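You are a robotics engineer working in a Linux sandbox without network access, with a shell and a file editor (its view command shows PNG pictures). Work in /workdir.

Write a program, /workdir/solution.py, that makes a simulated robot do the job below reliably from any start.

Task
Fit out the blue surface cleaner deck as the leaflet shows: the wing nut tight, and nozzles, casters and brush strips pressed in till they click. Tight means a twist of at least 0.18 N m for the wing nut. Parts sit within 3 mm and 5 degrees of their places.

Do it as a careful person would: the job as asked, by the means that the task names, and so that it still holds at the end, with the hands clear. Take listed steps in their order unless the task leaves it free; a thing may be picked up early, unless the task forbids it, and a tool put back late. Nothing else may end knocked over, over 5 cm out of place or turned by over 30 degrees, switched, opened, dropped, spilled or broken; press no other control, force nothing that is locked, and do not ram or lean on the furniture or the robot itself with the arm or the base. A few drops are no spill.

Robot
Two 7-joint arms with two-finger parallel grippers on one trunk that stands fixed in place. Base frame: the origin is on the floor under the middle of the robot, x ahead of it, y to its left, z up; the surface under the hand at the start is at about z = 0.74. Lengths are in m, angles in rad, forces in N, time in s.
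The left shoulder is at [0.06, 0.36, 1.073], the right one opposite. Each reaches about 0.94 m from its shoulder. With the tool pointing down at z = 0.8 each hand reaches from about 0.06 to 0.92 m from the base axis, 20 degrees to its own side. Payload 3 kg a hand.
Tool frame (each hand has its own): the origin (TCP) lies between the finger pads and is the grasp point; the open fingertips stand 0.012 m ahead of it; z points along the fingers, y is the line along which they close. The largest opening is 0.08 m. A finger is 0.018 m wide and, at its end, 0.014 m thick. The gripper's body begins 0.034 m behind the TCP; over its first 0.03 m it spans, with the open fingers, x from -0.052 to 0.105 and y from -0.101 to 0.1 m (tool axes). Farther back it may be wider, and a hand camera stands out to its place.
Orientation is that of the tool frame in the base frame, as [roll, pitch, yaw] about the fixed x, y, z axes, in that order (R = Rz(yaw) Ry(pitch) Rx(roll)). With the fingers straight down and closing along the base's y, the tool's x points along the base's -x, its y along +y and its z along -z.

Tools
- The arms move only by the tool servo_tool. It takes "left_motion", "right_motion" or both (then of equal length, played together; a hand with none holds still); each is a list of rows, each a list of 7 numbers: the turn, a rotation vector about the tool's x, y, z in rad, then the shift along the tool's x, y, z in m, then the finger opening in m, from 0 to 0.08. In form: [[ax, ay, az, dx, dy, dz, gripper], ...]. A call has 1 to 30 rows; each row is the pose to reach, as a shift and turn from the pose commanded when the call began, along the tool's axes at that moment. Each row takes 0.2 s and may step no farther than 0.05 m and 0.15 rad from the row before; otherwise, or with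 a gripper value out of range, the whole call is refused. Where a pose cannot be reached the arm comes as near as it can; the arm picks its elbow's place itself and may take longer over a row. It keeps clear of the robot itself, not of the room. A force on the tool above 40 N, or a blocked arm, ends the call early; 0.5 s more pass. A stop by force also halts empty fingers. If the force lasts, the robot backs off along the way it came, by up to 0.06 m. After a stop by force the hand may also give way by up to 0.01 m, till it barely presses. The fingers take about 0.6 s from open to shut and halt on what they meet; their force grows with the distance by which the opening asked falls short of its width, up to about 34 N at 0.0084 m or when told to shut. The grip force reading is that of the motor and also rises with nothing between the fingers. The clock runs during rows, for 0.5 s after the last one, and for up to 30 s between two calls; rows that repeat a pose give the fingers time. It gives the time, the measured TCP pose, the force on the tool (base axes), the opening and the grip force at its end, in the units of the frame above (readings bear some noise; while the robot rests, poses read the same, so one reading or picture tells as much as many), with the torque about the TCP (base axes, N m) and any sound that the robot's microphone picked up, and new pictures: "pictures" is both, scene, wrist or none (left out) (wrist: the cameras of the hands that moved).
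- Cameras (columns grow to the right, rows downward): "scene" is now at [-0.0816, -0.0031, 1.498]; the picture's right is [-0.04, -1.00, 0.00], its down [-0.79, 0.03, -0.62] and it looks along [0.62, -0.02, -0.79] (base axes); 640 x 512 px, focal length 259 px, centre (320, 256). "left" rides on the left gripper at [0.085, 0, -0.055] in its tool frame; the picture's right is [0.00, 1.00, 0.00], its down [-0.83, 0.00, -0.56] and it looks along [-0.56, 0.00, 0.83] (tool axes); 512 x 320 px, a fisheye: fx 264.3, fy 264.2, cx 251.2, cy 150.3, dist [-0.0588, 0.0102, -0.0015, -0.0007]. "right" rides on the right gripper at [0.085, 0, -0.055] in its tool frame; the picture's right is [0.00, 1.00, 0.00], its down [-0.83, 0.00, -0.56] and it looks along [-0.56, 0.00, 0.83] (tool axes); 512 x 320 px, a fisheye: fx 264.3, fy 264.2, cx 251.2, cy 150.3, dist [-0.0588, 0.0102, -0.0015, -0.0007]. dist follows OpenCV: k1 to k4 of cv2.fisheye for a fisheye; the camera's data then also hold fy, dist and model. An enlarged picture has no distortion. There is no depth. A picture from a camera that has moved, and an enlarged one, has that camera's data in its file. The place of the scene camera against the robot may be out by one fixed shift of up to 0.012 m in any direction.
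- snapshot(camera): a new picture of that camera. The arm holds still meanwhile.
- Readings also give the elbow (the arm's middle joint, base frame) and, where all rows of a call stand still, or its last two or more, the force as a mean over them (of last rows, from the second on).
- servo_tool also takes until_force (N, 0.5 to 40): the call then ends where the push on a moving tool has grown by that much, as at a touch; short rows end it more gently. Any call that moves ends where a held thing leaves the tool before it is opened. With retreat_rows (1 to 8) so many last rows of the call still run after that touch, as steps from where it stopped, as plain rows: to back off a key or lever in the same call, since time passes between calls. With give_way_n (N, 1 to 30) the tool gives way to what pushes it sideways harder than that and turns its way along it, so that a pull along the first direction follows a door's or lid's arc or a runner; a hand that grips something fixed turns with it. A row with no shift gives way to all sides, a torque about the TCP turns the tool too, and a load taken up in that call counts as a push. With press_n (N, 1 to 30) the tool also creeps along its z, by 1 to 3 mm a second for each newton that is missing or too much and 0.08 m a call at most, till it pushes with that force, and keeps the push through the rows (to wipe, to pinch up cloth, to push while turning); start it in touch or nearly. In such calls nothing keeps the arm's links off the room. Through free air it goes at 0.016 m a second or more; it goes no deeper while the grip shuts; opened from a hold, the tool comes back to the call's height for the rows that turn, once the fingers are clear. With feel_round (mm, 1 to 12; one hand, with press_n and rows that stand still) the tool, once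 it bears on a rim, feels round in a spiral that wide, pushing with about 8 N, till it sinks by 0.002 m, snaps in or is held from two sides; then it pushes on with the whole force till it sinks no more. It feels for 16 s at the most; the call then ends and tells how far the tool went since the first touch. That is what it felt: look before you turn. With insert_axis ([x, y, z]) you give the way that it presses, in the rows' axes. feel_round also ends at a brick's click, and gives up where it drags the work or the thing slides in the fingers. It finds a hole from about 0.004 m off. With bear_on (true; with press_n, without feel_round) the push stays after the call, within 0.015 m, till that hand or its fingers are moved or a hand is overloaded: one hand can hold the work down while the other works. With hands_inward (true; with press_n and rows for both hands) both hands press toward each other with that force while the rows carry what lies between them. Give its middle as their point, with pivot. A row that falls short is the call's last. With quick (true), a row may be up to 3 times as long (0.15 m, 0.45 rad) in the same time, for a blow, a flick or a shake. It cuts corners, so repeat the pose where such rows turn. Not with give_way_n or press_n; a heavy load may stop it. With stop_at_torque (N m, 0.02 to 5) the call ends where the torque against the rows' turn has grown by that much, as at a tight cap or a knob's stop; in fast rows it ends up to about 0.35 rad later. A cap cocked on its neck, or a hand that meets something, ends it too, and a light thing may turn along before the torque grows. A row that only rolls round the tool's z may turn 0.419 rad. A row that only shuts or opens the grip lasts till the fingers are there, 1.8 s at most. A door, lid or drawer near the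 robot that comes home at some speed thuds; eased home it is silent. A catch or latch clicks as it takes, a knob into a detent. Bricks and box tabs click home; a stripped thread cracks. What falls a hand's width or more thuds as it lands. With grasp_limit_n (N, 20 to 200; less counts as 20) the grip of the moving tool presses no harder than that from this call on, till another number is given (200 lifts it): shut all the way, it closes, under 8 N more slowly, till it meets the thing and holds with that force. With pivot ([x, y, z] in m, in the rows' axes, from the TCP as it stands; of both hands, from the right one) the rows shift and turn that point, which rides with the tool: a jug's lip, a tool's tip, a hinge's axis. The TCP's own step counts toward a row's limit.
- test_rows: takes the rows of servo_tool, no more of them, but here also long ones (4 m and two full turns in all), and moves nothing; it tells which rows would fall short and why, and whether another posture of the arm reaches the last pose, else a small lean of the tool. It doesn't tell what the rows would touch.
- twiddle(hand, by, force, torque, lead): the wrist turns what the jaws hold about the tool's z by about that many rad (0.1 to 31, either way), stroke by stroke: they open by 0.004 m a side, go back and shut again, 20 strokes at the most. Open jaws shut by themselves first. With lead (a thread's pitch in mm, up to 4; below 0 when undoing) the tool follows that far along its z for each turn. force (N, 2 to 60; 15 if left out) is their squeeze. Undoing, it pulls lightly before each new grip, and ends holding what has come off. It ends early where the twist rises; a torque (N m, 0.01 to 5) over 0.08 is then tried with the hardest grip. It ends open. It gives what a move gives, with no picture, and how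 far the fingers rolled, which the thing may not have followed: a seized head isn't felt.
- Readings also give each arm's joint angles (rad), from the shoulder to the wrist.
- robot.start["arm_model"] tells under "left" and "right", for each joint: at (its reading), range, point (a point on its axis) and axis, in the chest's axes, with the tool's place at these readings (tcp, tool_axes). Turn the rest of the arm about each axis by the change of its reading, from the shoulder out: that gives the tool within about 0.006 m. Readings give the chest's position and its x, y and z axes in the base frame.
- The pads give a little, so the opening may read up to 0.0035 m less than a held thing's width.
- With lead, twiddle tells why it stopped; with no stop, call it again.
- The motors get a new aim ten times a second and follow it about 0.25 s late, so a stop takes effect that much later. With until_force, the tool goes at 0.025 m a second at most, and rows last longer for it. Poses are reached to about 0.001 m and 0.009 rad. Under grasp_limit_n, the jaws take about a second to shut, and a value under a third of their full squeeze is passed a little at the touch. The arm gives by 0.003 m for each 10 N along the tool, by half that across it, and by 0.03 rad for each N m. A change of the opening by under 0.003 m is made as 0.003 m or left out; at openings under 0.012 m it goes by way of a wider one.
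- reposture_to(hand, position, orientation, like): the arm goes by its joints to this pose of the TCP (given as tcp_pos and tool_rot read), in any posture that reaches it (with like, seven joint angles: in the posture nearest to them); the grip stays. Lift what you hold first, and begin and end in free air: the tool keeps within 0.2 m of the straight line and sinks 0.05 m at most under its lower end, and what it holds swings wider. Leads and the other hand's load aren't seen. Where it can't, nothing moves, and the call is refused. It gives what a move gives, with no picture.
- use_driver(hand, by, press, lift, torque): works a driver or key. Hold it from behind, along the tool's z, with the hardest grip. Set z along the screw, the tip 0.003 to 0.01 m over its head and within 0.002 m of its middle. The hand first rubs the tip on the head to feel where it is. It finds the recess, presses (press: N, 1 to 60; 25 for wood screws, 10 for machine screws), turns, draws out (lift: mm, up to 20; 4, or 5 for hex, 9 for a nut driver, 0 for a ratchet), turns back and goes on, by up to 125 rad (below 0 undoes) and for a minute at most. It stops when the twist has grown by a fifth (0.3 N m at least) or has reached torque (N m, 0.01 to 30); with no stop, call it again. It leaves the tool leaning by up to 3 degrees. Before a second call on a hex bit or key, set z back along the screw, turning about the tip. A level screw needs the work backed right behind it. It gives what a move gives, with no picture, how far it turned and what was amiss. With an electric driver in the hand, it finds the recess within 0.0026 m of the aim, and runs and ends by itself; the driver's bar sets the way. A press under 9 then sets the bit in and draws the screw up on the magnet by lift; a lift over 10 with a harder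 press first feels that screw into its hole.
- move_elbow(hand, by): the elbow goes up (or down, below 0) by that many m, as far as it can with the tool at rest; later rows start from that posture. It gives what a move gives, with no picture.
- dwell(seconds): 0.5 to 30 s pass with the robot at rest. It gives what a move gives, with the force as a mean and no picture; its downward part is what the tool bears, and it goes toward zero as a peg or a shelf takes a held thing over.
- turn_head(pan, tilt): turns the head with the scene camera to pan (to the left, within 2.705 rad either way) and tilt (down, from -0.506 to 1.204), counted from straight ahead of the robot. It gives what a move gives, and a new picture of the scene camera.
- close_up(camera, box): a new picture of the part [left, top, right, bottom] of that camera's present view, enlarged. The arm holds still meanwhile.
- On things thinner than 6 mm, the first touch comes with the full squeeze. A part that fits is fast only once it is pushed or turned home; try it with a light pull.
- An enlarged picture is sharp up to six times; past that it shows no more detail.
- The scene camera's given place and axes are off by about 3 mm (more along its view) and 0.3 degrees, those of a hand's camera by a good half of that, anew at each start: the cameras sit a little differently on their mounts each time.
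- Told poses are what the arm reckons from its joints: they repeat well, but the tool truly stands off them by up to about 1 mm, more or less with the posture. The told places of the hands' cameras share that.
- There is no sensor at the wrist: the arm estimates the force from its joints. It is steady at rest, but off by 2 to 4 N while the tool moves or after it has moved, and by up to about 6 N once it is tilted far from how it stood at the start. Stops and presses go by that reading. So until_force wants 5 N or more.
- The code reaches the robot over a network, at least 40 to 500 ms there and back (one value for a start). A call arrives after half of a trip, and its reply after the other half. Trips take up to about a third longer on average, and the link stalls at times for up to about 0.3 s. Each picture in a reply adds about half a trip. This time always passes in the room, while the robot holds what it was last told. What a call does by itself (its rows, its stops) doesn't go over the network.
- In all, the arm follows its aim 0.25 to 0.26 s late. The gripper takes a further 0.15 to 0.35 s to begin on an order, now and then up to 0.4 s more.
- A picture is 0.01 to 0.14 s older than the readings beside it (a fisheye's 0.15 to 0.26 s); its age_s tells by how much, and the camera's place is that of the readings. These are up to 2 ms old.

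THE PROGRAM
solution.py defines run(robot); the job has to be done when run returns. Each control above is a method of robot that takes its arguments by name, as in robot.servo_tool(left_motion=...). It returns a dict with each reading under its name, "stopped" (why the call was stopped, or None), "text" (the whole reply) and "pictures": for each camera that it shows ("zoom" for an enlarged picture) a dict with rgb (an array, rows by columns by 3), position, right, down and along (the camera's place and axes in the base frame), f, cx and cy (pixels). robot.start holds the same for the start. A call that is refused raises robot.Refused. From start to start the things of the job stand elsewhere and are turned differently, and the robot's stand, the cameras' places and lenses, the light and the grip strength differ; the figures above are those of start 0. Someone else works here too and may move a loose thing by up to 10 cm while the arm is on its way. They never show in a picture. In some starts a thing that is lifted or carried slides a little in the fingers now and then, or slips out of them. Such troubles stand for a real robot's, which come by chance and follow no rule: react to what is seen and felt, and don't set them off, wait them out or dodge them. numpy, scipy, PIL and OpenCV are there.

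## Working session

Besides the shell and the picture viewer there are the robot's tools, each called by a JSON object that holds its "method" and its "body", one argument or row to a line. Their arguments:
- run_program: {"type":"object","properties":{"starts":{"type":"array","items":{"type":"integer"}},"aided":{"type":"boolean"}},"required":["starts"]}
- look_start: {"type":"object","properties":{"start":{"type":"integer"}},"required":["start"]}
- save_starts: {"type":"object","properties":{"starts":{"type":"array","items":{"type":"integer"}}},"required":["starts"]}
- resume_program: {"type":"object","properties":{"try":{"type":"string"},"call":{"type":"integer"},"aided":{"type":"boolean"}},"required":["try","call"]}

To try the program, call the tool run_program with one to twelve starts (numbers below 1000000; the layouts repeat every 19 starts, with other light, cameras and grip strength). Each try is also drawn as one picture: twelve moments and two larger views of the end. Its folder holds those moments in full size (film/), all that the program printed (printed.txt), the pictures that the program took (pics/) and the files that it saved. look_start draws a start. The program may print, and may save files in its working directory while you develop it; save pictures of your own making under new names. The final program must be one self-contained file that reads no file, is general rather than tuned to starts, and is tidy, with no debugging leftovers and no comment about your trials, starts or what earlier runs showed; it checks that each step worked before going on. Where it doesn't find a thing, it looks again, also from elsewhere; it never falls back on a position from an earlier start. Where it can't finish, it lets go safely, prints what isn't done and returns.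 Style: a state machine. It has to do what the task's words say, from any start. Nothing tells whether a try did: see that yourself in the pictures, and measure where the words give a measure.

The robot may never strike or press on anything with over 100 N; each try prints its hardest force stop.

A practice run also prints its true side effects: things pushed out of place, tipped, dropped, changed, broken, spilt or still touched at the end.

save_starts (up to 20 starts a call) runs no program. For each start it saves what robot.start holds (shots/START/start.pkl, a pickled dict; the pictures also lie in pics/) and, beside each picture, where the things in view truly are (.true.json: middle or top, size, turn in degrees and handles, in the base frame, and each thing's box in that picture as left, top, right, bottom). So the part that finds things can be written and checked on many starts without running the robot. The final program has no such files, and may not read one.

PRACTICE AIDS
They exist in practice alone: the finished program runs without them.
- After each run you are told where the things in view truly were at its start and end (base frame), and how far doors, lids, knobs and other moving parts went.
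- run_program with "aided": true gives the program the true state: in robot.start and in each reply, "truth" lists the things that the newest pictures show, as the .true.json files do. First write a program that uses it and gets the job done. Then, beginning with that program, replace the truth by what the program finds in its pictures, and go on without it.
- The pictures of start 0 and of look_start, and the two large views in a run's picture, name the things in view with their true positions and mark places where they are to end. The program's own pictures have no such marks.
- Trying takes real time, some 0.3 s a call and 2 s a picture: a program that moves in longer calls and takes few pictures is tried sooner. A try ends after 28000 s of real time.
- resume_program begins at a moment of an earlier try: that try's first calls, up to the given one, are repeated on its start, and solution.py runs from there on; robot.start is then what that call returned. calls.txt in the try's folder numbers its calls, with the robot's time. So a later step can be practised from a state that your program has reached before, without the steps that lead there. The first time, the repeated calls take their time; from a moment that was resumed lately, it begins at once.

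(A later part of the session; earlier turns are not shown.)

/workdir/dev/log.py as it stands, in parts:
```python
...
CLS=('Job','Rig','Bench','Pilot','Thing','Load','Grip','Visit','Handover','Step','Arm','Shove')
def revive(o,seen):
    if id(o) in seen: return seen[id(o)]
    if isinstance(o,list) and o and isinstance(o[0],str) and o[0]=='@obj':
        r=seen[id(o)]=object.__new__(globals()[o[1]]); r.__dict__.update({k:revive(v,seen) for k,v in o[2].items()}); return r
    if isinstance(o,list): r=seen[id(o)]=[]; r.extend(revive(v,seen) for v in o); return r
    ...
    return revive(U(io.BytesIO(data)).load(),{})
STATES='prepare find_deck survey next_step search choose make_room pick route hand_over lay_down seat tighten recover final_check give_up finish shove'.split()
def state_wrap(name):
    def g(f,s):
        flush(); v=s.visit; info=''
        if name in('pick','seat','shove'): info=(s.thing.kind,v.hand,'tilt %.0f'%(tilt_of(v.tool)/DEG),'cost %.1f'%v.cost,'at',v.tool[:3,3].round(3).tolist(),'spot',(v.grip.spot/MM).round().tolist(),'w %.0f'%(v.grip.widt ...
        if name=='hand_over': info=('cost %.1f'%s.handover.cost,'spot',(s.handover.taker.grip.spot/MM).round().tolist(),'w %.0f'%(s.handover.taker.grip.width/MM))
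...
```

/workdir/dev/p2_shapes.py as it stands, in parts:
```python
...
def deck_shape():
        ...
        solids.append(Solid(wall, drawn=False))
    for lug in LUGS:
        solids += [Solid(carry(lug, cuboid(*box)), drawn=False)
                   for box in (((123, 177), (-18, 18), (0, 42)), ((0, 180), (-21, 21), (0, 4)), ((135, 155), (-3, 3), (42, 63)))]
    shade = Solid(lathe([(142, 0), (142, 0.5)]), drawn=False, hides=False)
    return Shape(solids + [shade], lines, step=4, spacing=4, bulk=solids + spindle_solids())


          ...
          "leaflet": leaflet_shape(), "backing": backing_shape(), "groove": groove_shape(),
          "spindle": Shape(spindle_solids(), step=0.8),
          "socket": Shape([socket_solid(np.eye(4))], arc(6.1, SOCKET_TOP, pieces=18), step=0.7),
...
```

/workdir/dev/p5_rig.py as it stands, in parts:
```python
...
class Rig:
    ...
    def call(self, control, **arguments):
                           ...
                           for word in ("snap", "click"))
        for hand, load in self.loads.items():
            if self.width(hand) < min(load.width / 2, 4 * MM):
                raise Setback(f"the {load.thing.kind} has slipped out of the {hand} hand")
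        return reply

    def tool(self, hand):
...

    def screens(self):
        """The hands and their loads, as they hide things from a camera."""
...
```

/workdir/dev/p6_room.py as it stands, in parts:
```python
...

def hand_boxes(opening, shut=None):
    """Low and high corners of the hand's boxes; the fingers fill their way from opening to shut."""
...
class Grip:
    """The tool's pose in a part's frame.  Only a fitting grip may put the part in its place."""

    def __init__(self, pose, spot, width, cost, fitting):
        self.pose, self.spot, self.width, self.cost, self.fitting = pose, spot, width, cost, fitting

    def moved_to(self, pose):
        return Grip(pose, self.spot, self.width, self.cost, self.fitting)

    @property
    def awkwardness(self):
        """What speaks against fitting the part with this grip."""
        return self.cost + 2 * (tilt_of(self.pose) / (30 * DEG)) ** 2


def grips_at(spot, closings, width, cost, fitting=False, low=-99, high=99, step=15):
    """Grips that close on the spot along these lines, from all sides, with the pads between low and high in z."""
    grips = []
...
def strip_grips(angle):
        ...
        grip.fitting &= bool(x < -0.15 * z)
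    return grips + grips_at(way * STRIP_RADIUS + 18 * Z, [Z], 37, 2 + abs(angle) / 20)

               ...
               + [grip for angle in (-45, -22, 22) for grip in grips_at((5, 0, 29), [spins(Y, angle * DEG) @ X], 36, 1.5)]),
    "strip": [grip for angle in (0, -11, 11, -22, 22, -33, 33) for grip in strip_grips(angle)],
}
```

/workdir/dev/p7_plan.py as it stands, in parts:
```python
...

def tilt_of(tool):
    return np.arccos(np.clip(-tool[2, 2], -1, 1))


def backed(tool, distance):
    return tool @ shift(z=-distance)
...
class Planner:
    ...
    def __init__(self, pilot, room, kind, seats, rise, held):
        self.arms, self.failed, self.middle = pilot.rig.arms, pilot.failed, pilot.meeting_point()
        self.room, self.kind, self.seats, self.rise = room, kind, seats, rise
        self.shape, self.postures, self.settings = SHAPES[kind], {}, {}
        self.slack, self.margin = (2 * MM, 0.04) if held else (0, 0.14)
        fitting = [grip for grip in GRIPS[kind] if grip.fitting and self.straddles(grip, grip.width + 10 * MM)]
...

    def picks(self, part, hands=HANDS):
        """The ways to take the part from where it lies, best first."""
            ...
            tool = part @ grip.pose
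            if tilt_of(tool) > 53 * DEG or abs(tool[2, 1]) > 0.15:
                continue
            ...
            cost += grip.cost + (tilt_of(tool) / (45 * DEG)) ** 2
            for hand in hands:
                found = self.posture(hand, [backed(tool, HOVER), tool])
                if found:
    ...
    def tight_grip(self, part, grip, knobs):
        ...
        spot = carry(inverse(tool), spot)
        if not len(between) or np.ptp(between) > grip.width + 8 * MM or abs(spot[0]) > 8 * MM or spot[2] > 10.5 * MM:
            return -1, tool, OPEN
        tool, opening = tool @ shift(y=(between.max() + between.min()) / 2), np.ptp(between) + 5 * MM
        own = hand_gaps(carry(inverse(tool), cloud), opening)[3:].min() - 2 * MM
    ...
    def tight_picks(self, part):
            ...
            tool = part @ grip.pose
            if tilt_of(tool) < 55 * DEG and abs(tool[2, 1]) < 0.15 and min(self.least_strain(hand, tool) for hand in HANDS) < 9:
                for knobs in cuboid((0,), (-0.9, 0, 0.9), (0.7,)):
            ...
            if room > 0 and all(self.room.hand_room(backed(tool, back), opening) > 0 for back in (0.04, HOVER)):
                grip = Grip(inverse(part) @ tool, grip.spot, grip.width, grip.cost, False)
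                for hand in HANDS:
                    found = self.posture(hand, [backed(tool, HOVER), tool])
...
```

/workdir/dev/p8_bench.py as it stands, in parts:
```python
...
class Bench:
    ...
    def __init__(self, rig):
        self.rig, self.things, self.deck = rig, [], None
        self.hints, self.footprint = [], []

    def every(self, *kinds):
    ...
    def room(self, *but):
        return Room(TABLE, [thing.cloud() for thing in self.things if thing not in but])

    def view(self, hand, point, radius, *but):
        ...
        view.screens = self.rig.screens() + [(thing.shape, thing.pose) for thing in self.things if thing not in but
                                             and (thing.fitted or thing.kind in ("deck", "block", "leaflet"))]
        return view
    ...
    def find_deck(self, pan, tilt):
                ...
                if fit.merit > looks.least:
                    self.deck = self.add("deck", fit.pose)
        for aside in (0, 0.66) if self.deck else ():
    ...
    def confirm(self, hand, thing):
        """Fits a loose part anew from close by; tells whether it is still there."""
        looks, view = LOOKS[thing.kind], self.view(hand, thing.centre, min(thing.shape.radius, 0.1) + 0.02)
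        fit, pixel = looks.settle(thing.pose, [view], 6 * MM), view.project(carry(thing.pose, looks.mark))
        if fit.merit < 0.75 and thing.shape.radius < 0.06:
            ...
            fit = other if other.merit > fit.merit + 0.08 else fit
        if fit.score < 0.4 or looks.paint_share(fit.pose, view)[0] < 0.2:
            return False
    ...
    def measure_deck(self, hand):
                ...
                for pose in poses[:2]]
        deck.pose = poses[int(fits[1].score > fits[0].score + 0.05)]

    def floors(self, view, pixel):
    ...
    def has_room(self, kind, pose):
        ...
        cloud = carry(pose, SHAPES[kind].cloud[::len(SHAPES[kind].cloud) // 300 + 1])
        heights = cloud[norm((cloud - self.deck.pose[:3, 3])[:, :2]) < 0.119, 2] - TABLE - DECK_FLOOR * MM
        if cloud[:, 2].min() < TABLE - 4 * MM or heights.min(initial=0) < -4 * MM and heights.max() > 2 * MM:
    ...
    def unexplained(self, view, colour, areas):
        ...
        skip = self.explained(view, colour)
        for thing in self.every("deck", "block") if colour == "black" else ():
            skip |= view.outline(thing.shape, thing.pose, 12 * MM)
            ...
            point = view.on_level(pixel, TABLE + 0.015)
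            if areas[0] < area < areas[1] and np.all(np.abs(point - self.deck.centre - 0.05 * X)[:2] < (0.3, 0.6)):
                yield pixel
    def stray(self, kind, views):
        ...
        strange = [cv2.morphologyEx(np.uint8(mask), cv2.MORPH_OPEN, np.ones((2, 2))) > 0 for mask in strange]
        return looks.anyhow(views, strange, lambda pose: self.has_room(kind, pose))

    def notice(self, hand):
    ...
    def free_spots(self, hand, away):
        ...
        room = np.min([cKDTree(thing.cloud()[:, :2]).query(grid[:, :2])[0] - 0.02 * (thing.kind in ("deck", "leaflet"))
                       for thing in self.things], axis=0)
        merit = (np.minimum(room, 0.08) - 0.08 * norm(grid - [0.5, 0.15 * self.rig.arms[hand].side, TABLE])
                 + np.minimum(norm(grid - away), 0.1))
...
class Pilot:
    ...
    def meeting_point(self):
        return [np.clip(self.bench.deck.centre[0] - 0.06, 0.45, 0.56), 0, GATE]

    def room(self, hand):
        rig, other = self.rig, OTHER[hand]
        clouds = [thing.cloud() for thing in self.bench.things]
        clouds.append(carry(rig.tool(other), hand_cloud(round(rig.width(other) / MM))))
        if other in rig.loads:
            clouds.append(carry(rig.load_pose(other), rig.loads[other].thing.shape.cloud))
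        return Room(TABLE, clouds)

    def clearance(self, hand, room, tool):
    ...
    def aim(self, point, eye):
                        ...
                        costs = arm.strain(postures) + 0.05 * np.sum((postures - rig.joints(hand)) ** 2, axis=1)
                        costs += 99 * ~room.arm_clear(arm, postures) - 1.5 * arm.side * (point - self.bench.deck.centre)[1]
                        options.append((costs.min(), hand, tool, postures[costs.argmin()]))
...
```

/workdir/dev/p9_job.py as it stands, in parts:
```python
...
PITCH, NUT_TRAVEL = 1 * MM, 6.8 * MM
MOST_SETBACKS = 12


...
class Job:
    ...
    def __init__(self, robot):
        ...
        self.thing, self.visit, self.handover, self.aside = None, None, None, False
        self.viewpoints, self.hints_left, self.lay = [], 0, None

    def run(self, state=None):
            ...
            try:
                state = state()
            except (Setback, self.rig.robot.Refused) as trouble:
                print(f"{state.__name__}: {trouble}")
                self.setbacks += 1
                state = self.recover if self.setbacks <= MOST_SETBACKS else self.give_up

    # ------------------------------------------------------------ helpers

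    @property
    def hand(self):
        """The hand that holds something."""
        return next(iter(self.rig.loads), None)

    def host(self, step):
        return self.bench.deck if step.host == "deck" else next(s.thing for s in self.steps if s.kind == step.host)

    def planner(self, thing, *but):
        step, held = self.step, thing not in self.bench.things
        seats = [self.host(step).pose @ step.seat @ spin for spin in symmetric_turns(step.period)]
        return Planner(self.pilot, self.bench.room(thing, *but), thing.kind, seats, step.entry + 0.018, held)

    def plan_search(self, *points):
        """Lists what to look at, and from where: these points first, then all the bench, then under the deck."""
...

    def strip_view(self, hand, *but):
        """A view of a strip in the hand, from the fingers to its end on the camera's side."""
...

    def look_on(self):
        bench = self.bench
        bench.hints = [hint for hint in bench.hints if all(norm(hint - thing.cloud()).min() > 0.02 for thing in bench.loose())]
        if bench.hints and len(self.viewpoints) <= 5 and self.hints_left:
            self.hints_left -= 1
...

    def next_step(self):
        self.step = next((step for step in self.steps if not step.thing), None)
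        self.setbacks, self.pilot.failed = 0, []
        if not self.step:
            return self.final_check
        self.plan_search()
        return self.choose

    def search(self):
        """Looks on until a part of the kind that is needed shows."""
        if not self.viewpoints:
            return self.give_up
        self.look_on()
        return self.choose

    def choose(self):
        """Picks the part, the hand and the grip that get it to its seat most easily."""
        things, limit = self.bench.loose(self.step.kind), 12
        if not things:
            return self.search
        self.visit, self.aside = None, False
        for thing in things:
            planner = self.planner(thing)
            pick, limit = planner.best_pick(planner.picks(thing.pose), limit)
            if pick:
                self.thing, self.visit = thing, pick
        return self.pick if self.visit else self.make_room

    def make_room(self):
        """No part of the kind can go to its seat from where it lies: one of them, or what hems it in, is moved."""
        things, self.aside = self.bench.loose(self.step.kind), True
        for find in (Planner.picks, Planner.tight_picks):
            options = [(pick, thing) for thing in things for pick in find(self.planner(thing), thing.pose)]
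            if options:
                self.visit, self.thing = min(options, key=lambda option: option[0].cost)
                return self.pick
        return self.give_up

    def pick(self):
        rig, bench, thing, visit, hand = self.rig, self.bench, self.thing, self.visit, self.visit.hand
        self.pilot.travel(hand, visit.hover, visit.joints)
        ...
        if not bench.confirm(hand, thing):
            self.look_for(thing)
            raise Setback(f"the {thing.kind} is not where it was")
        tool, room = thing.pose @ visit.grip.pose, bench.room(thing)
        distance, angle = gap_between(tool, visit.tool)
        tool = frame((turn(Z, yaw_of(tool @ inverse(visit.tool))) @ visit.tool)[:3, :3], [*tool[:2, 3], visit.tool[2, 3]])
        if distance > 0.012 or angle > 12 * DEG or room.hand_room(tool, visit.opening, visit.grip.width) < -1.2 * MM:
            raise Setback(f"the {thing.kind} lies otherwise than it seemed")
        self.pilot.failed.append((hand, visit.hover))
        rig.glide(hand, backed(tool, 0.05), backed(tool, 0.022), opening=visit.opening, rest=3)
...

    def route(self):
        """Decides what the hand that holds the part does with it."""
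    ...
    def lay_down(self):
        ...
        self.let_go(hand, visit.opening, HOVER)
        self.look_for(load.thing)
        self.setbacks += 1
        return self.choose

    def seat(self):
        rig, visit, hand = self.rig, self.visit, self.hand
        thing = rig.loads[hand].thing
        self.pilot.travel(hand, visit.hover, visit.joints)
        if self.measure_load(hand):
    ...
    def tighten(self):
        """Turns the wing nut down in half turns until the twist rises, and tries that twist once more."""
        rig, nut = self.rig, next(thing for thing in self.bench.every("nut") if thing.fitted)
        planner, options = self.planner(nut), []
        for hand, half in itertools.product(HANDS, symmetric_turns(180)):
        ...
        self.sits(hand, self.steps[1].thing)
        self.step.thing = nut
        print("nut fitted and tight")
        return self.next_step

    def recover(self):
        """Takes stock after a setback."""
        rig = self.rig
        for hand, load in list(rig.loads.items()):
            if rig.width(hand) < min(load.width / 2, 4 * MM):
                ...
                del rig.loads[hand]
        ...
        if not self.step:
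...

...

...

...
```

View /workdir/v/a.png

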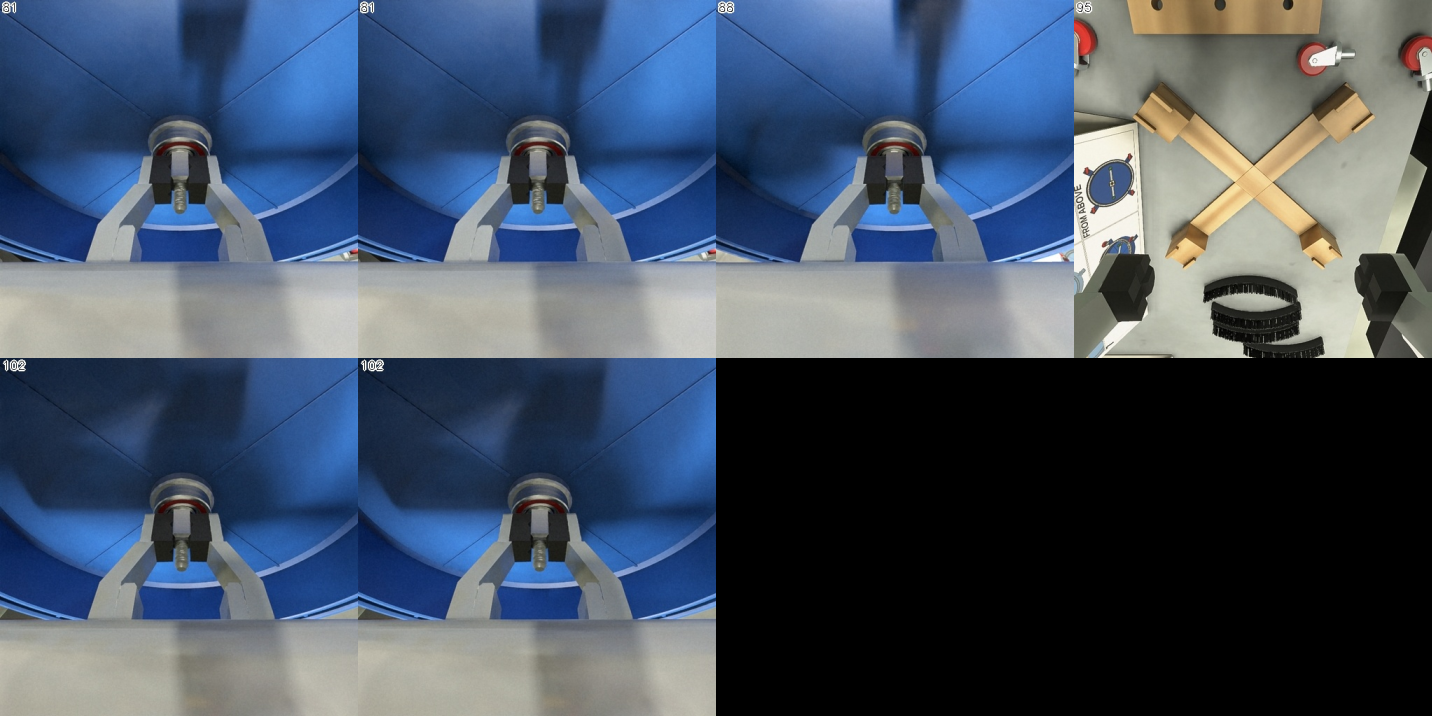

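```bash
cd /workdir/dev; cp -r /workdir/dev /tmp/dev_bak_041; python - <<'EOF'
from ed import *
# ---- shapes: deck and cradle apart
sub('p2','''    for lug in LUGS:
        solids += [Solid(carry(lug, cuboid(*box)), drawn=False)
                   for box in (((123, 177), (-18, 18), (0, 42)), ((0, 180), (-21, 21), (0, 4)), ((135, 155), (-3, 3), (42, 63)))]
    shade = Solid(lathe([(142, 0), (142, 0.5)]), drawn=False, hides=False)
    return Shape(solids + [shade], lines, step=4, spacing=4, bulk=solids + spindle_solids())
''','''    solids += [Solid(carry(lug, cuboid((135, 155), (-3, 3), (42, 63))), drawn=False) for lug in LUGS]
    return Shape(solids, lines, step=4, spacing=4, bulk=solids + spindle_solids())


def cradle_shape():
    """The cross and the four posts on which the deck rests, with the deck's shade."""
    solids = [Solid(carry(lug, cuboid(*box)), drawn=False) for lug in LUGS
              for box in (((123, 177), (-18, 18), (0, 42)), ((0, 180), (-21, 21), (0, 4)))]
    return Shape(solids + [Solid(lathe([(142, 0), (142, 0.5)]), drawn=False, hides=False)], spacing=4, bulk=solids)
''')
sub('p2','''          "spindle": Shape(spindle_solids(), step=0.8),''','''          "cradle": cradle_shape(), "spindle": Shape(spindle_solids(), step=0.8),''')
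# ---- rig
sub('p5','''    def screens(self):''','''    def clouds(self, hand):
        """Points on a hand and its load."""
        clouds = [carry(self.tool(hand), hand_cloud(round(self.width(hand) / MM)))]
        return clouds + [carry(self.load_pose(hand), load.thing.shape.cloud) for who, load in self.loads.items() if who == hand]

    def screens(self):''')
sub('p5','''        for hand, load in self.loads.items():
            if self.width(hand) < min(load.width / 2, 4 * MM):
                raise Setback(f"the {load.thing.kind} has slipped out of the {hand} hand")
        return reply
''','''        for hand in self.emptied():
            raise Setback(f"the {self.loads[hand].thing.kind} has slipped out of the {hand} hand")
        return reply

    def emptied(self):
        """The hands that have lost their loads."""
        return [hand for hand, load in self.loads.items() if self.width(hand) < min(load.width / 2, 4 * MM)]
''')
# ---- grips
sub('p6','''    """The tool's pose in a part's frame.  Only a fitting grip may put the part in its place."""

    def __init__(self, pose, spot, width, cost, fitting):
        self.pose, self.spot, self.width, self.cost, self.fitting = pose, spot, width, cost, fitting

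    def moved_to(self, pose):
        return Grip(pose, self.spot, self.width, self.cost, self.fitting)
''','''    """The tool's pose in a part's frame.  Only a fitting grip may put the part in its place.

    A grip that leans has its pads aslant by that angle, until the part tips as they shut on it.
    """

    def __init__(self, pose, spot, width, cost, fitting, lean=0.0):
        self.pose, self.spot, self.width, self.cost, self.fitting, self.lean = pose, spot, width, cost, fitting, lean

    def moved_to(self, pose):
        return Grip(pose, self.spot, self.width, self.cost, self.fitting, self.lean)

    def leaning(self, angle):
        """The grip with the hand's back leant outward by that angle from a strip's curve."""
        pose = turn_about(self.spot, (angle - self.lean) * unit(np.cross(Z, self.spot))) @ self.pose
        return Grip(pose, self.spot, self.width, self.cost + 4 * (angle - self.lean), False, angle)
''')
sub('p6','''    return grips + grips_at(way * STRIP_RADIUS + 18 * Z''','''    grips += [grip.leaning(lean * DEG) for grip in grips for lean in (15, 28) if tilt_of(grip.pose) < 20 * DEG]
    return grips + grips_at(way * STRIP_RADIUS + 18 * Z''')
sub('p6','''def hand_boxes(''','''def tilt_of(tool):
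    return np.arccos(np.clip(-tool[2, 2], -1, 1))


def hand_boxes(''')
sub('p7','''def tilt_of(tool):
    return np.arccos(np.clip(-tool[2, 2], -1, 1))


''','')
sub('p6','''for grip in strip_grips(angle)],
''','''for grip in strip_grips(angle)],
    "deck": grips_at((0, 0, 70), [Y], 8.4, 0, low=62, step=360),
''')
# ---- planner
sub('p7','''        self.room, self.kind, self.seats, self.rise = room, kind, seats, rise
''','''        self.room, self.kind, self.seats, self.rise = room, kind, seats, rise
        self.hands = [hand for hand in HANDS if hand != pilot.bench.holder]
''')
sub('p7','def picks(self, part, hands=HANDS):','def picks(self, part):')
sub('p7','''            for hand in hands:
                found''','''            for hand in self.hands:
                found''')
sub('p7','''            if tilt_of(tool) > 53 * DEG or abs(tool[2, 1]) > 0.15:''','''            if tilt_of(tool) > 53 * DEG or abs(tool[2, 1]) > 0.15 or grip.lean:''')
sub('p7','''        if not len(between) or np.ptp(between) > grip.width + 8 * MM or abs(spot[0]) > 8 * MM or spot[2] > 10.5 * MM:
            return -1, tool, OPEN
''','''        widest = grip.width + 8 * MM + 0.03 * grip.lean
        if not len(between) or np.ptp(between) > widest or abs(spot[0]) > 8 * MM or spot[2] > 10.5 * MM:
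            return -1, tool, OPEN
''')
sub('p7','''            if tilt_of(tool) < 55 * DEG and abs(tool[2, 1]) < 0.15 and min(self.least_strain(hand, tool) for hand in HANDS) < 9:''',
'''            if tilt_of(tool) < 55 * DEG and min(self.least_strain(hand, tool) for hand in self.hands) < 9:''')
sub('p7','''                grip = Grip(inverse(part) @ tool, grip.spot, grip.width, grip.cost, False)
                for hand in HANDS:''','''                grip = Grip(inverse(part) @ tool, grip.spot, grip.width, grip.cost + 3 * abs(tool[2, 1]), False, grip.lean)
                for hand in self.hands:''')
# ---- bench
sub('p8','''        self.rig, self.things, self.deck = rig, [], None
        self.hints, self.footprint = [], []
''','''        self.rig, self.things, self.deck, self.cradle = rig, [], None, None
        self.hints, self.footprint = [], []

    @property
    def holder(self):
        """The hand that holds the deck aside, if one does."""
        return next((hand for hand, load in self.rig.loads.items() if load.thing is self.deck), None)

    @property
    def middle(self):
        """The point of the bench under the spindle of the deck in its cradle."""
        return self.cradle.pose[:3, 3]
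''')
sub('p8','''        return Room(TABLE, [thing.cloud() for thing in self.things if thing not in but])
''','''        clouds = [thing.cloud() for thing in self.things if thing not in but]
        return Room(TABLE, clouds + (self.rig.clouds(self.holder) if self.holder else []))

    def overhang(self, cloud):
        """How far points that lie lower than the deck reach in under it."""
        return 0.137 - norm((cloud - self.middle)[:, :2]).min() if cloud[:, 2].mean() < TABLE + 0.04 else -np.inf
''')
sub('p8','thing.kind in ("deck", "block", "leaflet"))]','thing.kind in ("deck", "cradle", "block", "leaflet"))]')
sub('p8','''                    self.deck = self.add("deck", fit.pose)''','''                    self.deck, self.cradle = self.add("deck", fit.pose), self.add("cradle", fit.pose)''')
sub('p8','''        deck.pose = poses[int(fits[1].score > fits[0].score + 0.05)]
''','''        deck.pose = self.cradle.pose = poses[int(fits[1].score > fits[0].score + 0.05)]

    def follow_deck(self, views):
        """Fits the deck, however it leans, near where it was let go."""
        deck, reaches = self.deck, (24, 12, 6, 3, 1.5, 1)
        guesses = [shift(*offset) @ deck.pose for offset in cuboid((0, -0.03, 0.03), (0, -0.03, 0.03), (0, -0.04))]
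        fit = max((Fit(deck.shape, guess, views, [0.2] * 3 + [0.03] * 3, reaches[first:]) for guess in guesses for first in (0, 3)),
                  key=lambda fit: fit.score)
        if fit.score < 0.3:
            raise Setback("the deck does not show where it was let go")
        deck.pose = Fit(deck.shape, fit.pose, views, [0.2] * 3 + [0.03] * 3, reaches[3:]).pose

    def cradled(self):
        distance, angle = gap_between(self.deck.pose, self.cradle.pose)
        return distance < 4 * MM and angle < 1.5 * DEG and abs(self.deck.pose[2, 3] - TABLE) < 2 * MM
''')
sub('p8','''        looks, view = LOOKS[thing.kind], self.view(hand, thing.centre, min(thing.shape.radius, 0.1) + 0.02)
''','''        standing = thing.pose[2, 2] > 0.995 and thing.pose[2, 3] < TABLE + 4 * MM
        looks = LOOKS[thing.kind] if standing else close_looks(thing.kind)
        view = self.view(hand, thing.centre, min(thing.shape.radius, 0.1) + 0.02)
''')
sub('p8','''        if fit.score < 0.4 or looks.paint_share''','''        if fit.score < 0.35 or looks.paint_share''')
sub('p8','''        heights = cloud[norm((cloud - self.deck.pose[:3, 3])[:, :2]) < 0.119, 2]''','''        heights = cloud[norm((cloud - self.middle)[:, :2]) < 0.119, 2]''')
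sub('p8','''self.every("deck", "block") if colour == "black"''','''self.every("deck", "cradle", "block") if colour == "black"''')
sub('p8','''np.abs(point - self.deck.centre - 0.05 * X)''','''np.abs(point - self.middle - 0.05 * X)''')
sub('p8','''        return looks.anyhow(views, strange, lambda pose: self.has_room(kind, pose))
''','''        fit = looks.anyhow(views, strange, lambda pose: self.has_room(kind, pose))
        if fit and kind == "bearing" and fit.pose[2, 2] < 0:
            fit.pose = fit.pose @ turn_about(looks.shape.centre, np.pi * X)
        return fit
''')
sub('p8','''                       for thing in self.things], axis=0)
''','''                       for thing in self.things + [Thing("deck", self.cradle.pose)]], axis=0)
''')
sub('p8','np.clip(self.bench.deck.centre[0] - 0.06','np.clip(self.bench.middle[0] - 0.06')
sub('p8','(point - self.bench.deck.centre)[1]','(point - self.bench.middle)[1]')
sub('p8','''        rig, other = self.rig, OTHER[hand]
        clouds = [thing.cloud() for thing in self.bench.things]
        clouds.append(carry(rig.tool(other), hand_cloud(round(rig.width(other) / MM))))
        if other in rig.loads:
            clouds.append(carry(rig.load_pose(other), rig.loads[other].thing.shape.cloud))
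        return Room(TABLE, clouds)
''','''        return Room(TABLE, [thing.cloud() for thing in self.bench.things] + self.rig.clouds(OTHER[hand]))
''')
EOF
python - <<'EOF'
from ed import *
s=open('p9_job.py').read()
def cut(a,b,new):
    global s
    i=s.index(a); j=s.index(b,i); s=s[:i]+new+s[j:]
s=s.replace('''MOST_SETBACKS = 12
''','''DECK_LIFT = 0.045
MOST_SETBACKS = 14
''')
cut('        self.viewpoints, self.hints_left, self.lay','\n    def run','''        self.sought, self.viewpoints, self.hints_left = None, [], 0
        self.lay, self.clicks, self.deck_astray = None, 0, False
''')
cut('    @property\n    def hand','    def host','''    @property
    def hand(self):
        """The hand that holds a part."""
        return next((hand for hand in self.rig.loads if hand != self.bench.holder), None)

''')
cut('    def plan_search','    def strip_view','''    def plan_search(self, kind=None, first=()):
        """Lists what to look at, and from where: these first, then all the bench, then under the deck.

        With no eye given, a point is looked at from all sides, for a part of that kind that lies anyhow.
        """
        deck = self.bench.middle
        self.sought, self.viewpoints, self.hints_left = kind, list(first), 4
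        for ahead, aside in ((-0.13, -0.3), (0.17, -0.3), (-0.12, 0.12), (0.05, 0.36), (0.12, 0.05), (0.03, -0.42)):
            point = deck + [ahead, aside, 0]
            self.viewpoints.append((point, point + 0.42 * Z))
        for angle in np.array([180, -90, 90, -20, 20]) * DEG:
            out, up = (0.34, 0.14) if abs(angle) > 1 else (0.25, 0.27)
            self.viewpoints.append((deck + 0.12 * heading(angle), deck + out * heading(angle) + up * Z))
        self.viewpoints += [(deck + aside * Y, None) for aside in (0, -0.3, 0.3) if kind]

    def miss(self, thing, plainly=False):
        """Drops what is known of a part, and plans to look for it from where it was last."""
        point = thing.centre * [1, 1, 0] + (TABLE + 0.02) * Z
        first = [(point, None), (point, point + 0.31 * Z)]
        self.bench.forget(thing)
        self.plan_search(thing.kind, first[::-1] if plainly else first)

    def look_on(self):
        bench = self.bench
        bench.hints = [hint for hint in bench.hints if all(norm(hint - thing.cloud()).min() > 0.02 for thing in bench.loose())]
        point, eye = self.viewpoints[0]
        if eye is None:
            return self.hunt(self.sought, self.viewpoints.pop(0)[0])
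        low = eye[2] < TABLE + 0.28
        if low and bench.hints and self.hints_left:
            self.hints_left -= 1
            point = bench.hints.pop(0)
            eye = point + 0.3 * Z + 0.1 * unit((point - bench.middle) * [1, 1, 0])
        else:
            self.viewpoints.pop(0)
        hand = self.pilot.aim(point, eye)
        if hand:
            bench.notice(hand)
            if low and not bench.every("bearing"):
                bench.peer(hand, point, "bearing")

    def views_round(self, point, radius, height, *but):
        views = []
        for aside in (0.12 * Y, -0.12 * X, -0.12 * Y):
            hand = self.pilot.aim(point, point + aside + height * Z)
            views += [self.bench.view(hand, point, radius, *but)] if hand else []
        return views

    def hunt(self, kind, point):
        """Looks round that point for a part that may lie anyhow: first widely, then closely."""
        fit = self.bench.stray(kind, self.views_round(point, 0.2, 0.3))
        if fit and fit.merit > 0.15:
            point = carry(fit.pose, SHAPES[kind].centre)
            closer = self.bench.stray(kind, self.views_round(point, SHAPES[kind].radius + 0.025, 0.27))
            fit = closer if closer and closer.merit > fit.merit - 0.15 else fit
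            if fit.merit > 0.33:
                self.bench.add(kind, fit.pose)

    def candidates(self):
        """The parts that would do for the step; one that has fallen on the deck goes first."""
        things = self.bench.loose(self.step.kind)
        fallen = [thing for thing in things if thing.centre[2] > TABLE + 0.04 and norm(thing.centre - self.bench.middle) < 0.2]
        return fallen if fallen and self.setbacks < MOST_SETBACKS / 2 else things

    def is_home(self, thing):
        """Whether a part that was lost from sight sits in its place, and has clicked if it should."""
        seat, anchor = self.host(self.step).pose @ self.step.seat, thing.shape.centre * (thing.kind == "strip")
        return (norm(carry(thing.pose, anchor) - carry(seat, anchor)) < 2.5 * MM and thing.pose[2, 2] > 0.997
                and thing.kind != "nut" and (self.rig.clicks > self.clicks or not self.step.clicks))

    def is_trapped(self, thing):
        """Whether a part lies so far under the deck that no hand gets it."""
        if self.bench.overhang(thing.cloud()) < 0:
            return False
        planner = self.planner(thing, *self.bench.loose())
        return not (planner.picks(thing.pose) or planner.tight_picks(thing.pose))

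    def best_of(self, things, find):
        """Plans the easiest pick of any of these things; tells whether there is one."""
        options = [(pick, thing) for thing in things for pick in find(self.planner(thing), thing.pose)]
        if options:
            self.visit, self.thing = min(options, key=lambda option: option[0].cost)
        return bool(options)

    def take(self, hand, thing, grip):
        """Shuts the fingers, and checks by their width that they hold the thing."""
        self.rig.stay(hand, opening=0)
        if not -5 * MM < self.rig.width(hand) - grip.width < 3 * MM:
            return False
        self.bench.forget(thing)
        grip = grip.moved_to(inverse(thing.pose) @ self.rig.tool(hand))
        self.rig.loads[hand] = Load(thing, grip.leaning(0) if grip.lean else grip, self.rig.width(hand))
        return True

    def grasp(self, thing, visit, tool):
        """From the visit's hover, takes the thing with the tool at that pose."""
        rig, hand = self.rig, visit.hand
        self.pilot.failed.append((hand, visit.hover))
        rig.glide(hand, backed(tool, 0.05), backed(tool, 0.022), opening=visit.opening, rest=3)
        if rig.glide(hand, tool, until_force=10) > 2.5 * MM or not self.take(hand, thing, visit.grip):
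            self.let_go(hand, visit.opening, HOVER)
            raise Setback(f"the fingers did not get hold of the {thing.kind}")
        self.pilot.failed.pop()

    def let_go(self, hand, opening, back=0.045):
        """Opens the fingers and draws the hand back along them."""
        rig = self.rig
        if hand in rig.loads:
            pose, thing = rig.load_pose(hand), rig.loads.pop(hand).thing
            if all(load.thing is not thing for load in rig.loads.values()):
                thing.pose = pose
                self.bench.things.append(thing)
        rig.stay(hand, opening=opening)
        rig.glide(hand, backed(rig.tool(hand), 0.015), backed(rig.tool(hand), back), step=0.02)

    def take_deck(self, hands):
        """Takes the deck by its spindle, with the first of these hands that can, and lifts it off what it rests on."""
        deck = self.bench.deck
        planner = self.planner(deck)
        visits = planner.picks(deck.pose) or planner.tight_picks(deck.pose)
        if not visits:
            raise Setback("no hand gets at the spindle")
        visit = min(visits, key=lambda visit: visit.cost + 3 * hands.index(visit.hand))
        self.pilot.travel(visit.hand, visit.hover, visit.joints)
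        self.grasp(deck, visit, visit.tool)
        self.deck_astray = True
        self.rig.glide(visit.hand, raised(self.rig.tool(visit.hand), DECK_LIFT), step=0.006, until_force=35)
        return visit.hand

''')
cut('    def look_on(self):\n        bench = self.bench\n        bench.hints = [hint for hint in bench.hints if all(norm(hint - thing.cloud()).min() > 0.02 for thing in bench.loose())]\n        if bench.hints','    def route','''    def next_step(self):
        self.step = next((step for step in self.steps if not step.thing), None)
        self.setbacks, self.pilot.failed, self.viewpoints, self.clicks = 0, [], [], self.rig.clicks
        if not self.step:
            return self.finish
        if not self.bench.loose(self.step.kind):
            self.plan_search(self.step.kind)
        return self.choose

    def search(self):
        """Looks on until the part that is sought shows."""
        self.look_on()
        return self.search if self.viewpoints and self.bench.lacks(self.sought) else self.choose

    def choose(self):
        """Picks the part, the hand and the grip that get it to its seat most easily."""
        bench, limit = self.bench, 12
        if self.viewpoints and bench.lacks(self.sought):
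            return self.search
        if not self.steps[1].thing:
            self.thing = next(filter(self.is_trapped, bench.loose()), None)
            if self.thing:
                return self.lift_deck
        if bench.holder:
            return self.uncover
        self.thing = next(filter(self.is_home, self.candidates()), None)
        if self.thing:
            self.thing.pose = self.host(self.step).pose @ self.step.seat @ turn(
                Z, yaw_of(inverse(self.host(self.step).pose @ self.step.seat) @ self.thing.pose))
            return self.tick_off
        self.visit, self.aside = None, False
        for thing in self.candidates():
            planner = self.planner(thing)
            pick, limit = planner.best_pick(planner.picks(thing.pose), limit)
            if pick:
                self.thing, self.visit = thing, pick
        return self.pick if self.visit else self.make_room

    def make_room(self):
        """No part of the kind can go to its seat from where it lies: one of them, or what hems it in, is moved."""
        things, self.aside = self.candidates(), True
        if not things:
            return self.give_up
        if self.best_of(things, Planner.picks):
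            return self.pick
        near = [(other, thing) for thing in things for other in self.bench.loose()
                if other is not thing and norm(other.cloud() - thing.centre).min() < 0.11]
        in_the_way = [other for other, thing in near if self.planner(thing, other).picks(thing.pose)]
        if (self.best_of(in_the_way, Planner.picks) or self.best_of(things, Planner.tight_picks)
                or self.best_of([other for other, _ in near], Planner.picks)):
            return self.pick
        self.pilot.failed = []
        self.miss(things[0])
        raise Setback(f"no hand gets at the {self.step.kind}")

    def lift_deck(self):
        """Holds the deck aside, away from a part that lies under it."""
        rig, bench = self.rig, self.bench
        hand = self.take_deck(sorted(HANDS, key=lambda hand: rig.arms[hand].side * (self.thing.centre - bench.middle)[1]))
        side = np.sign((bench.middle - self.thing.centre)[1] + 0.03 * rig.arms[hand].side)
        rig.glide(hand, shift(y=0.24 * side) @ rig.tool(hand), step=0.008)
        return self.uncover

    def uncover(self):
        """While the deck is held aside, moves a part out from under its place."""
        under, self.aside = [thing for thing in self.bench.loose() if self.bench.overhang(thing.cloud()) > 0], True
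        return self.pick if self.best_of(under, Planner.picks) or self.best_of(under, Planner.tight_picks) else self.lower_deck

    def lower_deck(self):
        """Sets the deck back in its cradle, and feels round where it comes down on the cradle's cheeks."""
        rig, bench = self.rig, self.bench
        hand = bench.holder or self.take_deck(HANDS)
        self.pilot.park(OTHER[hand])
        home = bench.cradle.pose @ rig.loads[hand].grip.pose
        rig.glide(hand, raised(home, DECK_LIFT), raised(home, 0.015), step=0.008)
        for size in (1.5, 2.5, 3.5, 4.5):
            if rig.glide(hand, raised(home, -MM), step=0.002, until_force=10) < 2.5 * MM:
                break
            level = raised(home, rig.tool(hand)[2, 3] - home[2, 3] - 1.5 * MM)
            rig.play(hand, [shift(*size * MM * reach * heading(12 * reach)) @ level @ turn(Z, size * reach * np.sin(31 * reach) / 200)
                            for reach in np.linspace(0.1, 1, 28)] + [level] * 2)
        self.let_go(hand, 0.03, HOVER)
        return self.check_deck

    def check_deck(self):
        bench = self.bench
        bench.follow_deck(self.views_round(bench.deck.centre, 0.21, 0.34, bench.deck))
        if not bench.cradled():
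            self.setbacks += 1
            return self.lower_deck
        self.deck_astray = False
        bench.deck.pose = shift(*bench.deck.pose[:2, 3], TABLE) @ turn(Z, yaw_of(bench.deck.pose))
        return self.choose

    def pick(self):
        rig, bench, thing, visit, hand = self.rig, self.bench, self.thing, self.visit, self.visit.hand
        self.pilot.travel(hand, visit.hover, visit.joints)
        if rig.opening[hand] < OPEN and bench.room().hand_room(visit.hover, OPEN) > 0:
            rig.stay(hand, opening=OPEN)
        if not bench.confirm(hand, thing):
            self.miss(thing)
            self.pilot.failed.append((hand, visit.hover))
            raise Setback(f"the {thing.kind} is not where it was")
        tool, room = thing.pose @ visit.grip.pose, bench.room(thing)
        distance, angle = gap_between(tool, visit.tool)
        tool = frame((turn(Z, yaw_of(tool @ inverse(visit.tool))) @ visit.tool)[:3, :3], [*tool[:2, 3], visit.tool[2, 3]])
        if distance > 0.012 or angle > 12 * DEG or room.hand_room(tool, visit.opening, visit.grip.width) < -1.2 * MM:
            raise Setback(f"the {thing.kind} lies otherwise than it seemed")
        self.grasp(thing, visit, tool)
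        self.lay, tool = thing.pose, rig.tool(hand)
        roofed = not bench.holder and bench.overhang(thing.cloud()) > -2 * MM
        up = 0.002 if roofed or room.hand_room(raised(tool, 0.024), rig.width(hand)) < 0 else 0.024
        rig.glide(hand, raised(tool, up), raised(backed(tool, HOVER - up), up), step=0.015)
        return self.lay_down if self.aside else self.route

''')
s=s.replace('''        self.look_for(load.thing)
        self.setbacks += 1
        return self.choose
''','''        self.miss(load.thing, plainly=True)
        self.setbacks += 1
        return self.choose
''')
s=s.replace('''            self.look_for(thing)
            raise Setback(f"the {thing.kind} does not show in its place")
        if thing.kind == "nut":
            return self.tighten
        self.step.thing = thing
        print(f"{thing.kind} fitted")
        return self.next_step
''','''            self.miss(thing)
            raise Setback(f"the {thing.kind} does not show in its place")
        return self.tighten if thing.kind == "nut" else self.tick_off

    def tick_off(self):
        self.step.thing, self.thing.fitted = self.thing, True
        print(f"{self.step.kind} fitted")
        return self.next_step
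''')
s=s.replace('''        thing = rig.loads[hand].thing
        self.pilot.travel(hand, visit.hover''','''        thing = self.thing
        self.pilot.travel(hand, visit.hover''')
s=s.replace('''        self.step.thing = nut
        print("nut fitted and tight")
        return self.next_step
''','''        return self.tick_off
''')
s=s.replace('''        rig, nut = self.rig, next(thing for thing in self.bench.every("nut") if thing.fitted)
''','''        rig, nut = self.rig, self.thing
''')
cut('    def recover','    def finish','''    def recover(self):
        """Takes stock after a setback."""
        rig, bench = self.rig, self.bench
        for hand in rig.emptied():
            thing = rig.loads[hand].thing
            thing.pose = rig.load_pose(hand)
            del rig.loads[hand]
            if thing is bench.deck:
                bench.things.append(thing)
            elif all(load.thing is not thing for load in rig.loads.values()):
                self.miss(thing)
        if not self.step:
            return self.survey if self.steps else self.find_deck
        if self.hand:
            return self.lay_down if self.aside or self.setbacks % 4 == 0 else self.route
        if self.deck_astray and not bench.holder:
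            return self.check_deck
        return self.tighten if self.step.kind == "nut" and any(nut.fitted for nut in bench.every("nut")) else self.choose

    def give_up(self):
        """Puts down what the hands still hold: in good order if it can, or else on what lies below."""
        rig = self.rig
        for hand in list(rig.loads)[::-1]:
            for orderly in (True, False):
                try:
                    if hand in rig.emptied():
                        del rig.loads[hand]
                    elif hand in rig.loads and orderly:
                        self.lower_deck() if hand == self.bench.holder else self.lay_down()
                    elif hand in rig.loads:
                        rig.glide(hand, raised(rig.tool(hand), TABLE - rig.tool(hand)[2, 3]), step=0.004, until_force=8)
                        self.let_go(hand, rig.width(hand) + 0.012, HOVER)
                except (Setback, rig.robot.Refused) as trouble:
                    print(trouble)
        return self.finish

''')
s=s.replace('''        self.setbacks = MOST_SETBACKS
        try:''','''        try:''')
s=s.replace('''                state = state()
            except (Setback, self.rig.robot.Refused) as trouble:
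                print(f"{state.__name__}: {trouble}")
                self.setbacks += 1
                state = self.recover if self.setbacks <= MOST_SETBACKS else self.give_up
''','''                state = state()
            except (Setback, self.rig.robot.Refused) as trouble:
                print(f"{state.__name__}: {trouble}")
                self.setbacks += 1
                state = self.recover
            if self.setbacks > MOST_SETBACKS and state not in (self.tick_off, self.next_step, self.finish, None):
                state = self.give_up
''')
open('p9_job.py','w').write(s)
sub('log.py',"final_check give_up finish shove'","give_up finish lift_deck uncover lower_deck check_deck tick_off'")
sub('log.py',"if name in('pick','seat','shove')","if name in('pick','seat')")
EOF
grep -n "deck.pose\[:3, 3\]\|deck.centre\|look_for" p8* p9* | cut -c1-170; sed -i 's/make_room|search|shove/make_room|search|lift_deck|uncover|lower_deck|check_deck/' ../lg.sh; cat feas3.py
```

```text
p8_bench.py:81:            point = self.deck.pose[:3, 3] + [0.29, aside, LOOKS["leaflet"].mark[2]]
p8_bench.py:112:        view = self.view(hand, deck.centre, 0.21)
p9_job.py:319:        above = self.bench.deck.pose[:3, 3] - 0.02 * self.setbacks * X
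p9_job.py:320:        hand = self.pilot.aim(self.bench.deck.pose[:3, 3], above + 0.42 * Z)
p9_job.py:422:        bench.follow_deck(self.views_round(bench.deck.centre, 0.21, 0.34, bench.deck))
exec(open('/workdir/dev/off.py').read()); exec(open('/workdir/dev/truthworld.py').read())
TR=pickle.load(open('/workdir/dev/truths.pkl','rb'))
def job_for(l):
    j=state('029_start0','0123_choose'); b=j.bench; j.pilot.failed=[]; b.things=[]; b.footprint=[]
    for t in TR[l]:
        if t['name']=='leaflet': b.add('leaflet',shift(*t['centre'][:2],.74)@turn(Z,(t['yaw']+90)*DEG)@shift(-.096))
        elif thing_of(t): th=thing_of(t); b.add(th.kind,th.pose)
    b.deck=b.every('deck')[0]; j.steps=leaflet_steps(b.deck.pose); return j
def fit(j,t): t.pose=j.host(j.step).pose@j.step.seat; t.fitted=True; j.step.thing=t
if __name__=='__main__' and len(sys.argv)>1 and sys.argv[1]!='x':
  for l in map(int,sys.argv[1:]):
    j=job_for(l); out=[]; t0=time.time()
    for j.step in j.steps:
        j.pilot.failed=[]; t1=time.time(); s=j.choose()
        if s.__name__=='pick':
            o=j.planner(j.thing).onward(j.visit.hand,j.visit.grip); out.append('%s%s%.0f'%(j.step.kind[:3],'H' if isinstance(o,Handover) else 'S',o.cost+j.visit.cost))
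        else:
            s=j.make_room()
            if s.__name__=='pick': out.append('%s[aside %.0f]'%(j.step.kind.upper(),j.visit.cost))
            else: out.append(j.step.kind.upper()+'!!'); j.thing=j.bench.loose(j.step.kind)[0]
        if time.time()-t1>10: out[-1]+='(%.0fs)'%(time.time()-t1)
        fit(j,j.thing)
    print(l,*out,'%.0fs'%(time.time()-t0),flush=True)
```

```bash
cd /workdir/dev; python - <<'EOF'
from ed import *
sub('p9','''        if not self.steps[1].thing:
            self.thing = next(filter(self.is_trapped, bench.loose()), None)
            if self.thing:
                return self.lift_deck
        if bench.holder:
            return self.uncover
        self.thing = next(filter(self.is_home, self.candidates()), None)
        if self.thing:
            self.thing.pose = self.host(self.step).pose @ self.step.seat @ turn(
                Z, yaw_of(inverse(self.host(self.step).pose @ self.step.seat) @ self.thing.pose))
            return self.tick_off
''','''        if bench.holder:
            return self.uncover
        for self.thing in bench.loose():
            if self.thing.kind == self.step.kind and self.is_home(self.thing):
                self.thing.pose = shift(*self.seat_pose[:3, 3]) @ turn(Z, yaw_of(self.thing.pose))
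                return self.tick_off
            if not self.steps[1].thing and self.is_trapped(self.thing):
                return self.lift_deck
''')
sub('p9','''    def planner(self, thing, *but):
        step, held = self.step, thing not in self.bench.things
        seats = [self.host(step).pose @ step.seat @ spin for spin in symmetric_turns(step.period)]
''','''    @property
    def seat_pose(self):
        return self.host(self.step).pose @ self.step.seat

    def planner(self, thing, *but):
        step, held = self.step, thing not in self.bench.things
        seats = [self.seat_pose @ spin for spin in symmetric_turns(step.period)]
''')
sub('p9','''        seat, anchor = self.host(self.step).pose @ self.step.seat, thing.shape.centre * (thing.kind == "strip")
        return (norm(carry(thing.pose, anchor) - carry(seat, anchor))''','''        anchor = thing.shape.centre * (thing.kind == "strip")
        return (norm(carry(thing.pose, anchor) - carry(self.seat_pose, anchor))''')
sub('p9','''        above = self.bench.deck.pose[:3, 3] - 0.02 * self.setbacks * X
        hand = self.pilot.aim(self.bench.deck.pose[:3, 3], above + 0.42 * Z)''','''        hand = self.pilot.aim(self.bench.middle, self.bench.middle + 0.42 * Z - 0.02 * self.setbacks * X)''')
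sub('feas3',"b.deck=b.every('deck')[0];","b.deck=b.every('deck')[0]; b.cradle=b.add('cradle',b.deck.pose); j.viewpoints=[]; j.clicks=0; j.deck_astray=False;")
sub('feas3',"        else:\n            s=j.make_room()","        elif s.__name__=='lift_deck': out.append('LIFT')\n        else:\n            try: s=j.make_room()\n            except Setback: j.bench.things.append(T0)")
sub('feas3',"t1=time.time(); s=j.choose()","t1=time.time(); T0=j.bench.loose(j.step.kind)[0]; s=j.choose()")
sub('feas3',"'%s[aside %.0f]'%(j.step.kind.upper(),j.visit.cost)","'%s[aside %s %.0f lean %.0f]'%(j.step.kind.upper(),j.thing.kind,j.visit.cost,j.visit.grip.lean/DEG)")
sub('feas3',"        fit(j,j.thing)","        fit(j,j.thing if j.thing.kind==j.step.kind else T0)")
sub('log.py',"r.__dict__.update({k:revive(v,seen) for k,v in o[2].items()}); return r","r.__dict__.update({k:revive(v,seen) for k,v in o[2].items()}); return upgrade(r)")
sub('log.py',"def revive(","""def upgrade(r):
    if isinstance(r,Grip) and not hasattr(r,'lean'): r.lean=0.
    if isinstance(r,Bench) and not hasattr(r,'cradle'): r.cradle=Thing('cradle',r.deck.pose); r.things.append(r.cradle)
    if isinstance(r,Step) and r.kind=='strip': r.mate='groove'
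    if isinstance(r,Job) and not hasattr(r,'sought'): r.sought=None; r.viewpoints=[]; r.clicks=r.rig.clicks; r.deck_astray=False
    return r
def revive(""")
EOF
(python feas3.py 3 5 16 & python feas3.py 12 17; wait) 2>&1 | tail -20
```

```text
3 beaS0 barS0 nutH3 nozH2 NOZZLE[aside nozzle 0 lean 0] casH7 casH2 casH3 CASTER[aside caster 2 lean 0] strS1 strS1 strS1 STRIP[aside strip 4 lean 28](28s) 72s
12 BEARING[aside bearing 5 lean 0](24s) barS0 nutH6 nozH2 NOZZLE[aside nozzle 0 lean 0] casH3 casH3 casH3 CASTER[aside caster 1 lean 0] strS1 strS1 strS1 STRIP[aside strip 4 lean 28](25s) 96s
5 beaS0 barS0 nutH6 nozH2 nozH2 casH3 casH2 CASTER[aside caster 2 lean 0] CASTER[aside caster 3 lean 0] strS1(10s) strS1 strS1 STRIP[aside strip 5 lean 28](28s) 81s
17 LIFT(15s) barS0 nutH6 nozH3 NOZZLE[aside nozzle 3 lean 0](10s) casH2 CASTER[aside caster 1 lean 0](10s) CASTER[aside caster 3 lean 0] CASTER[aside caster 2 lean 0](11s) strS1 strS1 strS1 STRIP[aside strip 4 lean 28](22s) 103s
16 LIFT(11s) BAR[aside bar 2 lean 0] nutH6 nozH2 NOZZLE[aside nozzle 3 lean 0] casS2 casH8 casH2 CASTER[aside caster 2 lean 0] strS1 strS1 strS1 STRIP[aside strip 4 lean 28](20s) 66s
```

```bash
cd /workdir; python build.py log
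```

```text
(no output)
```

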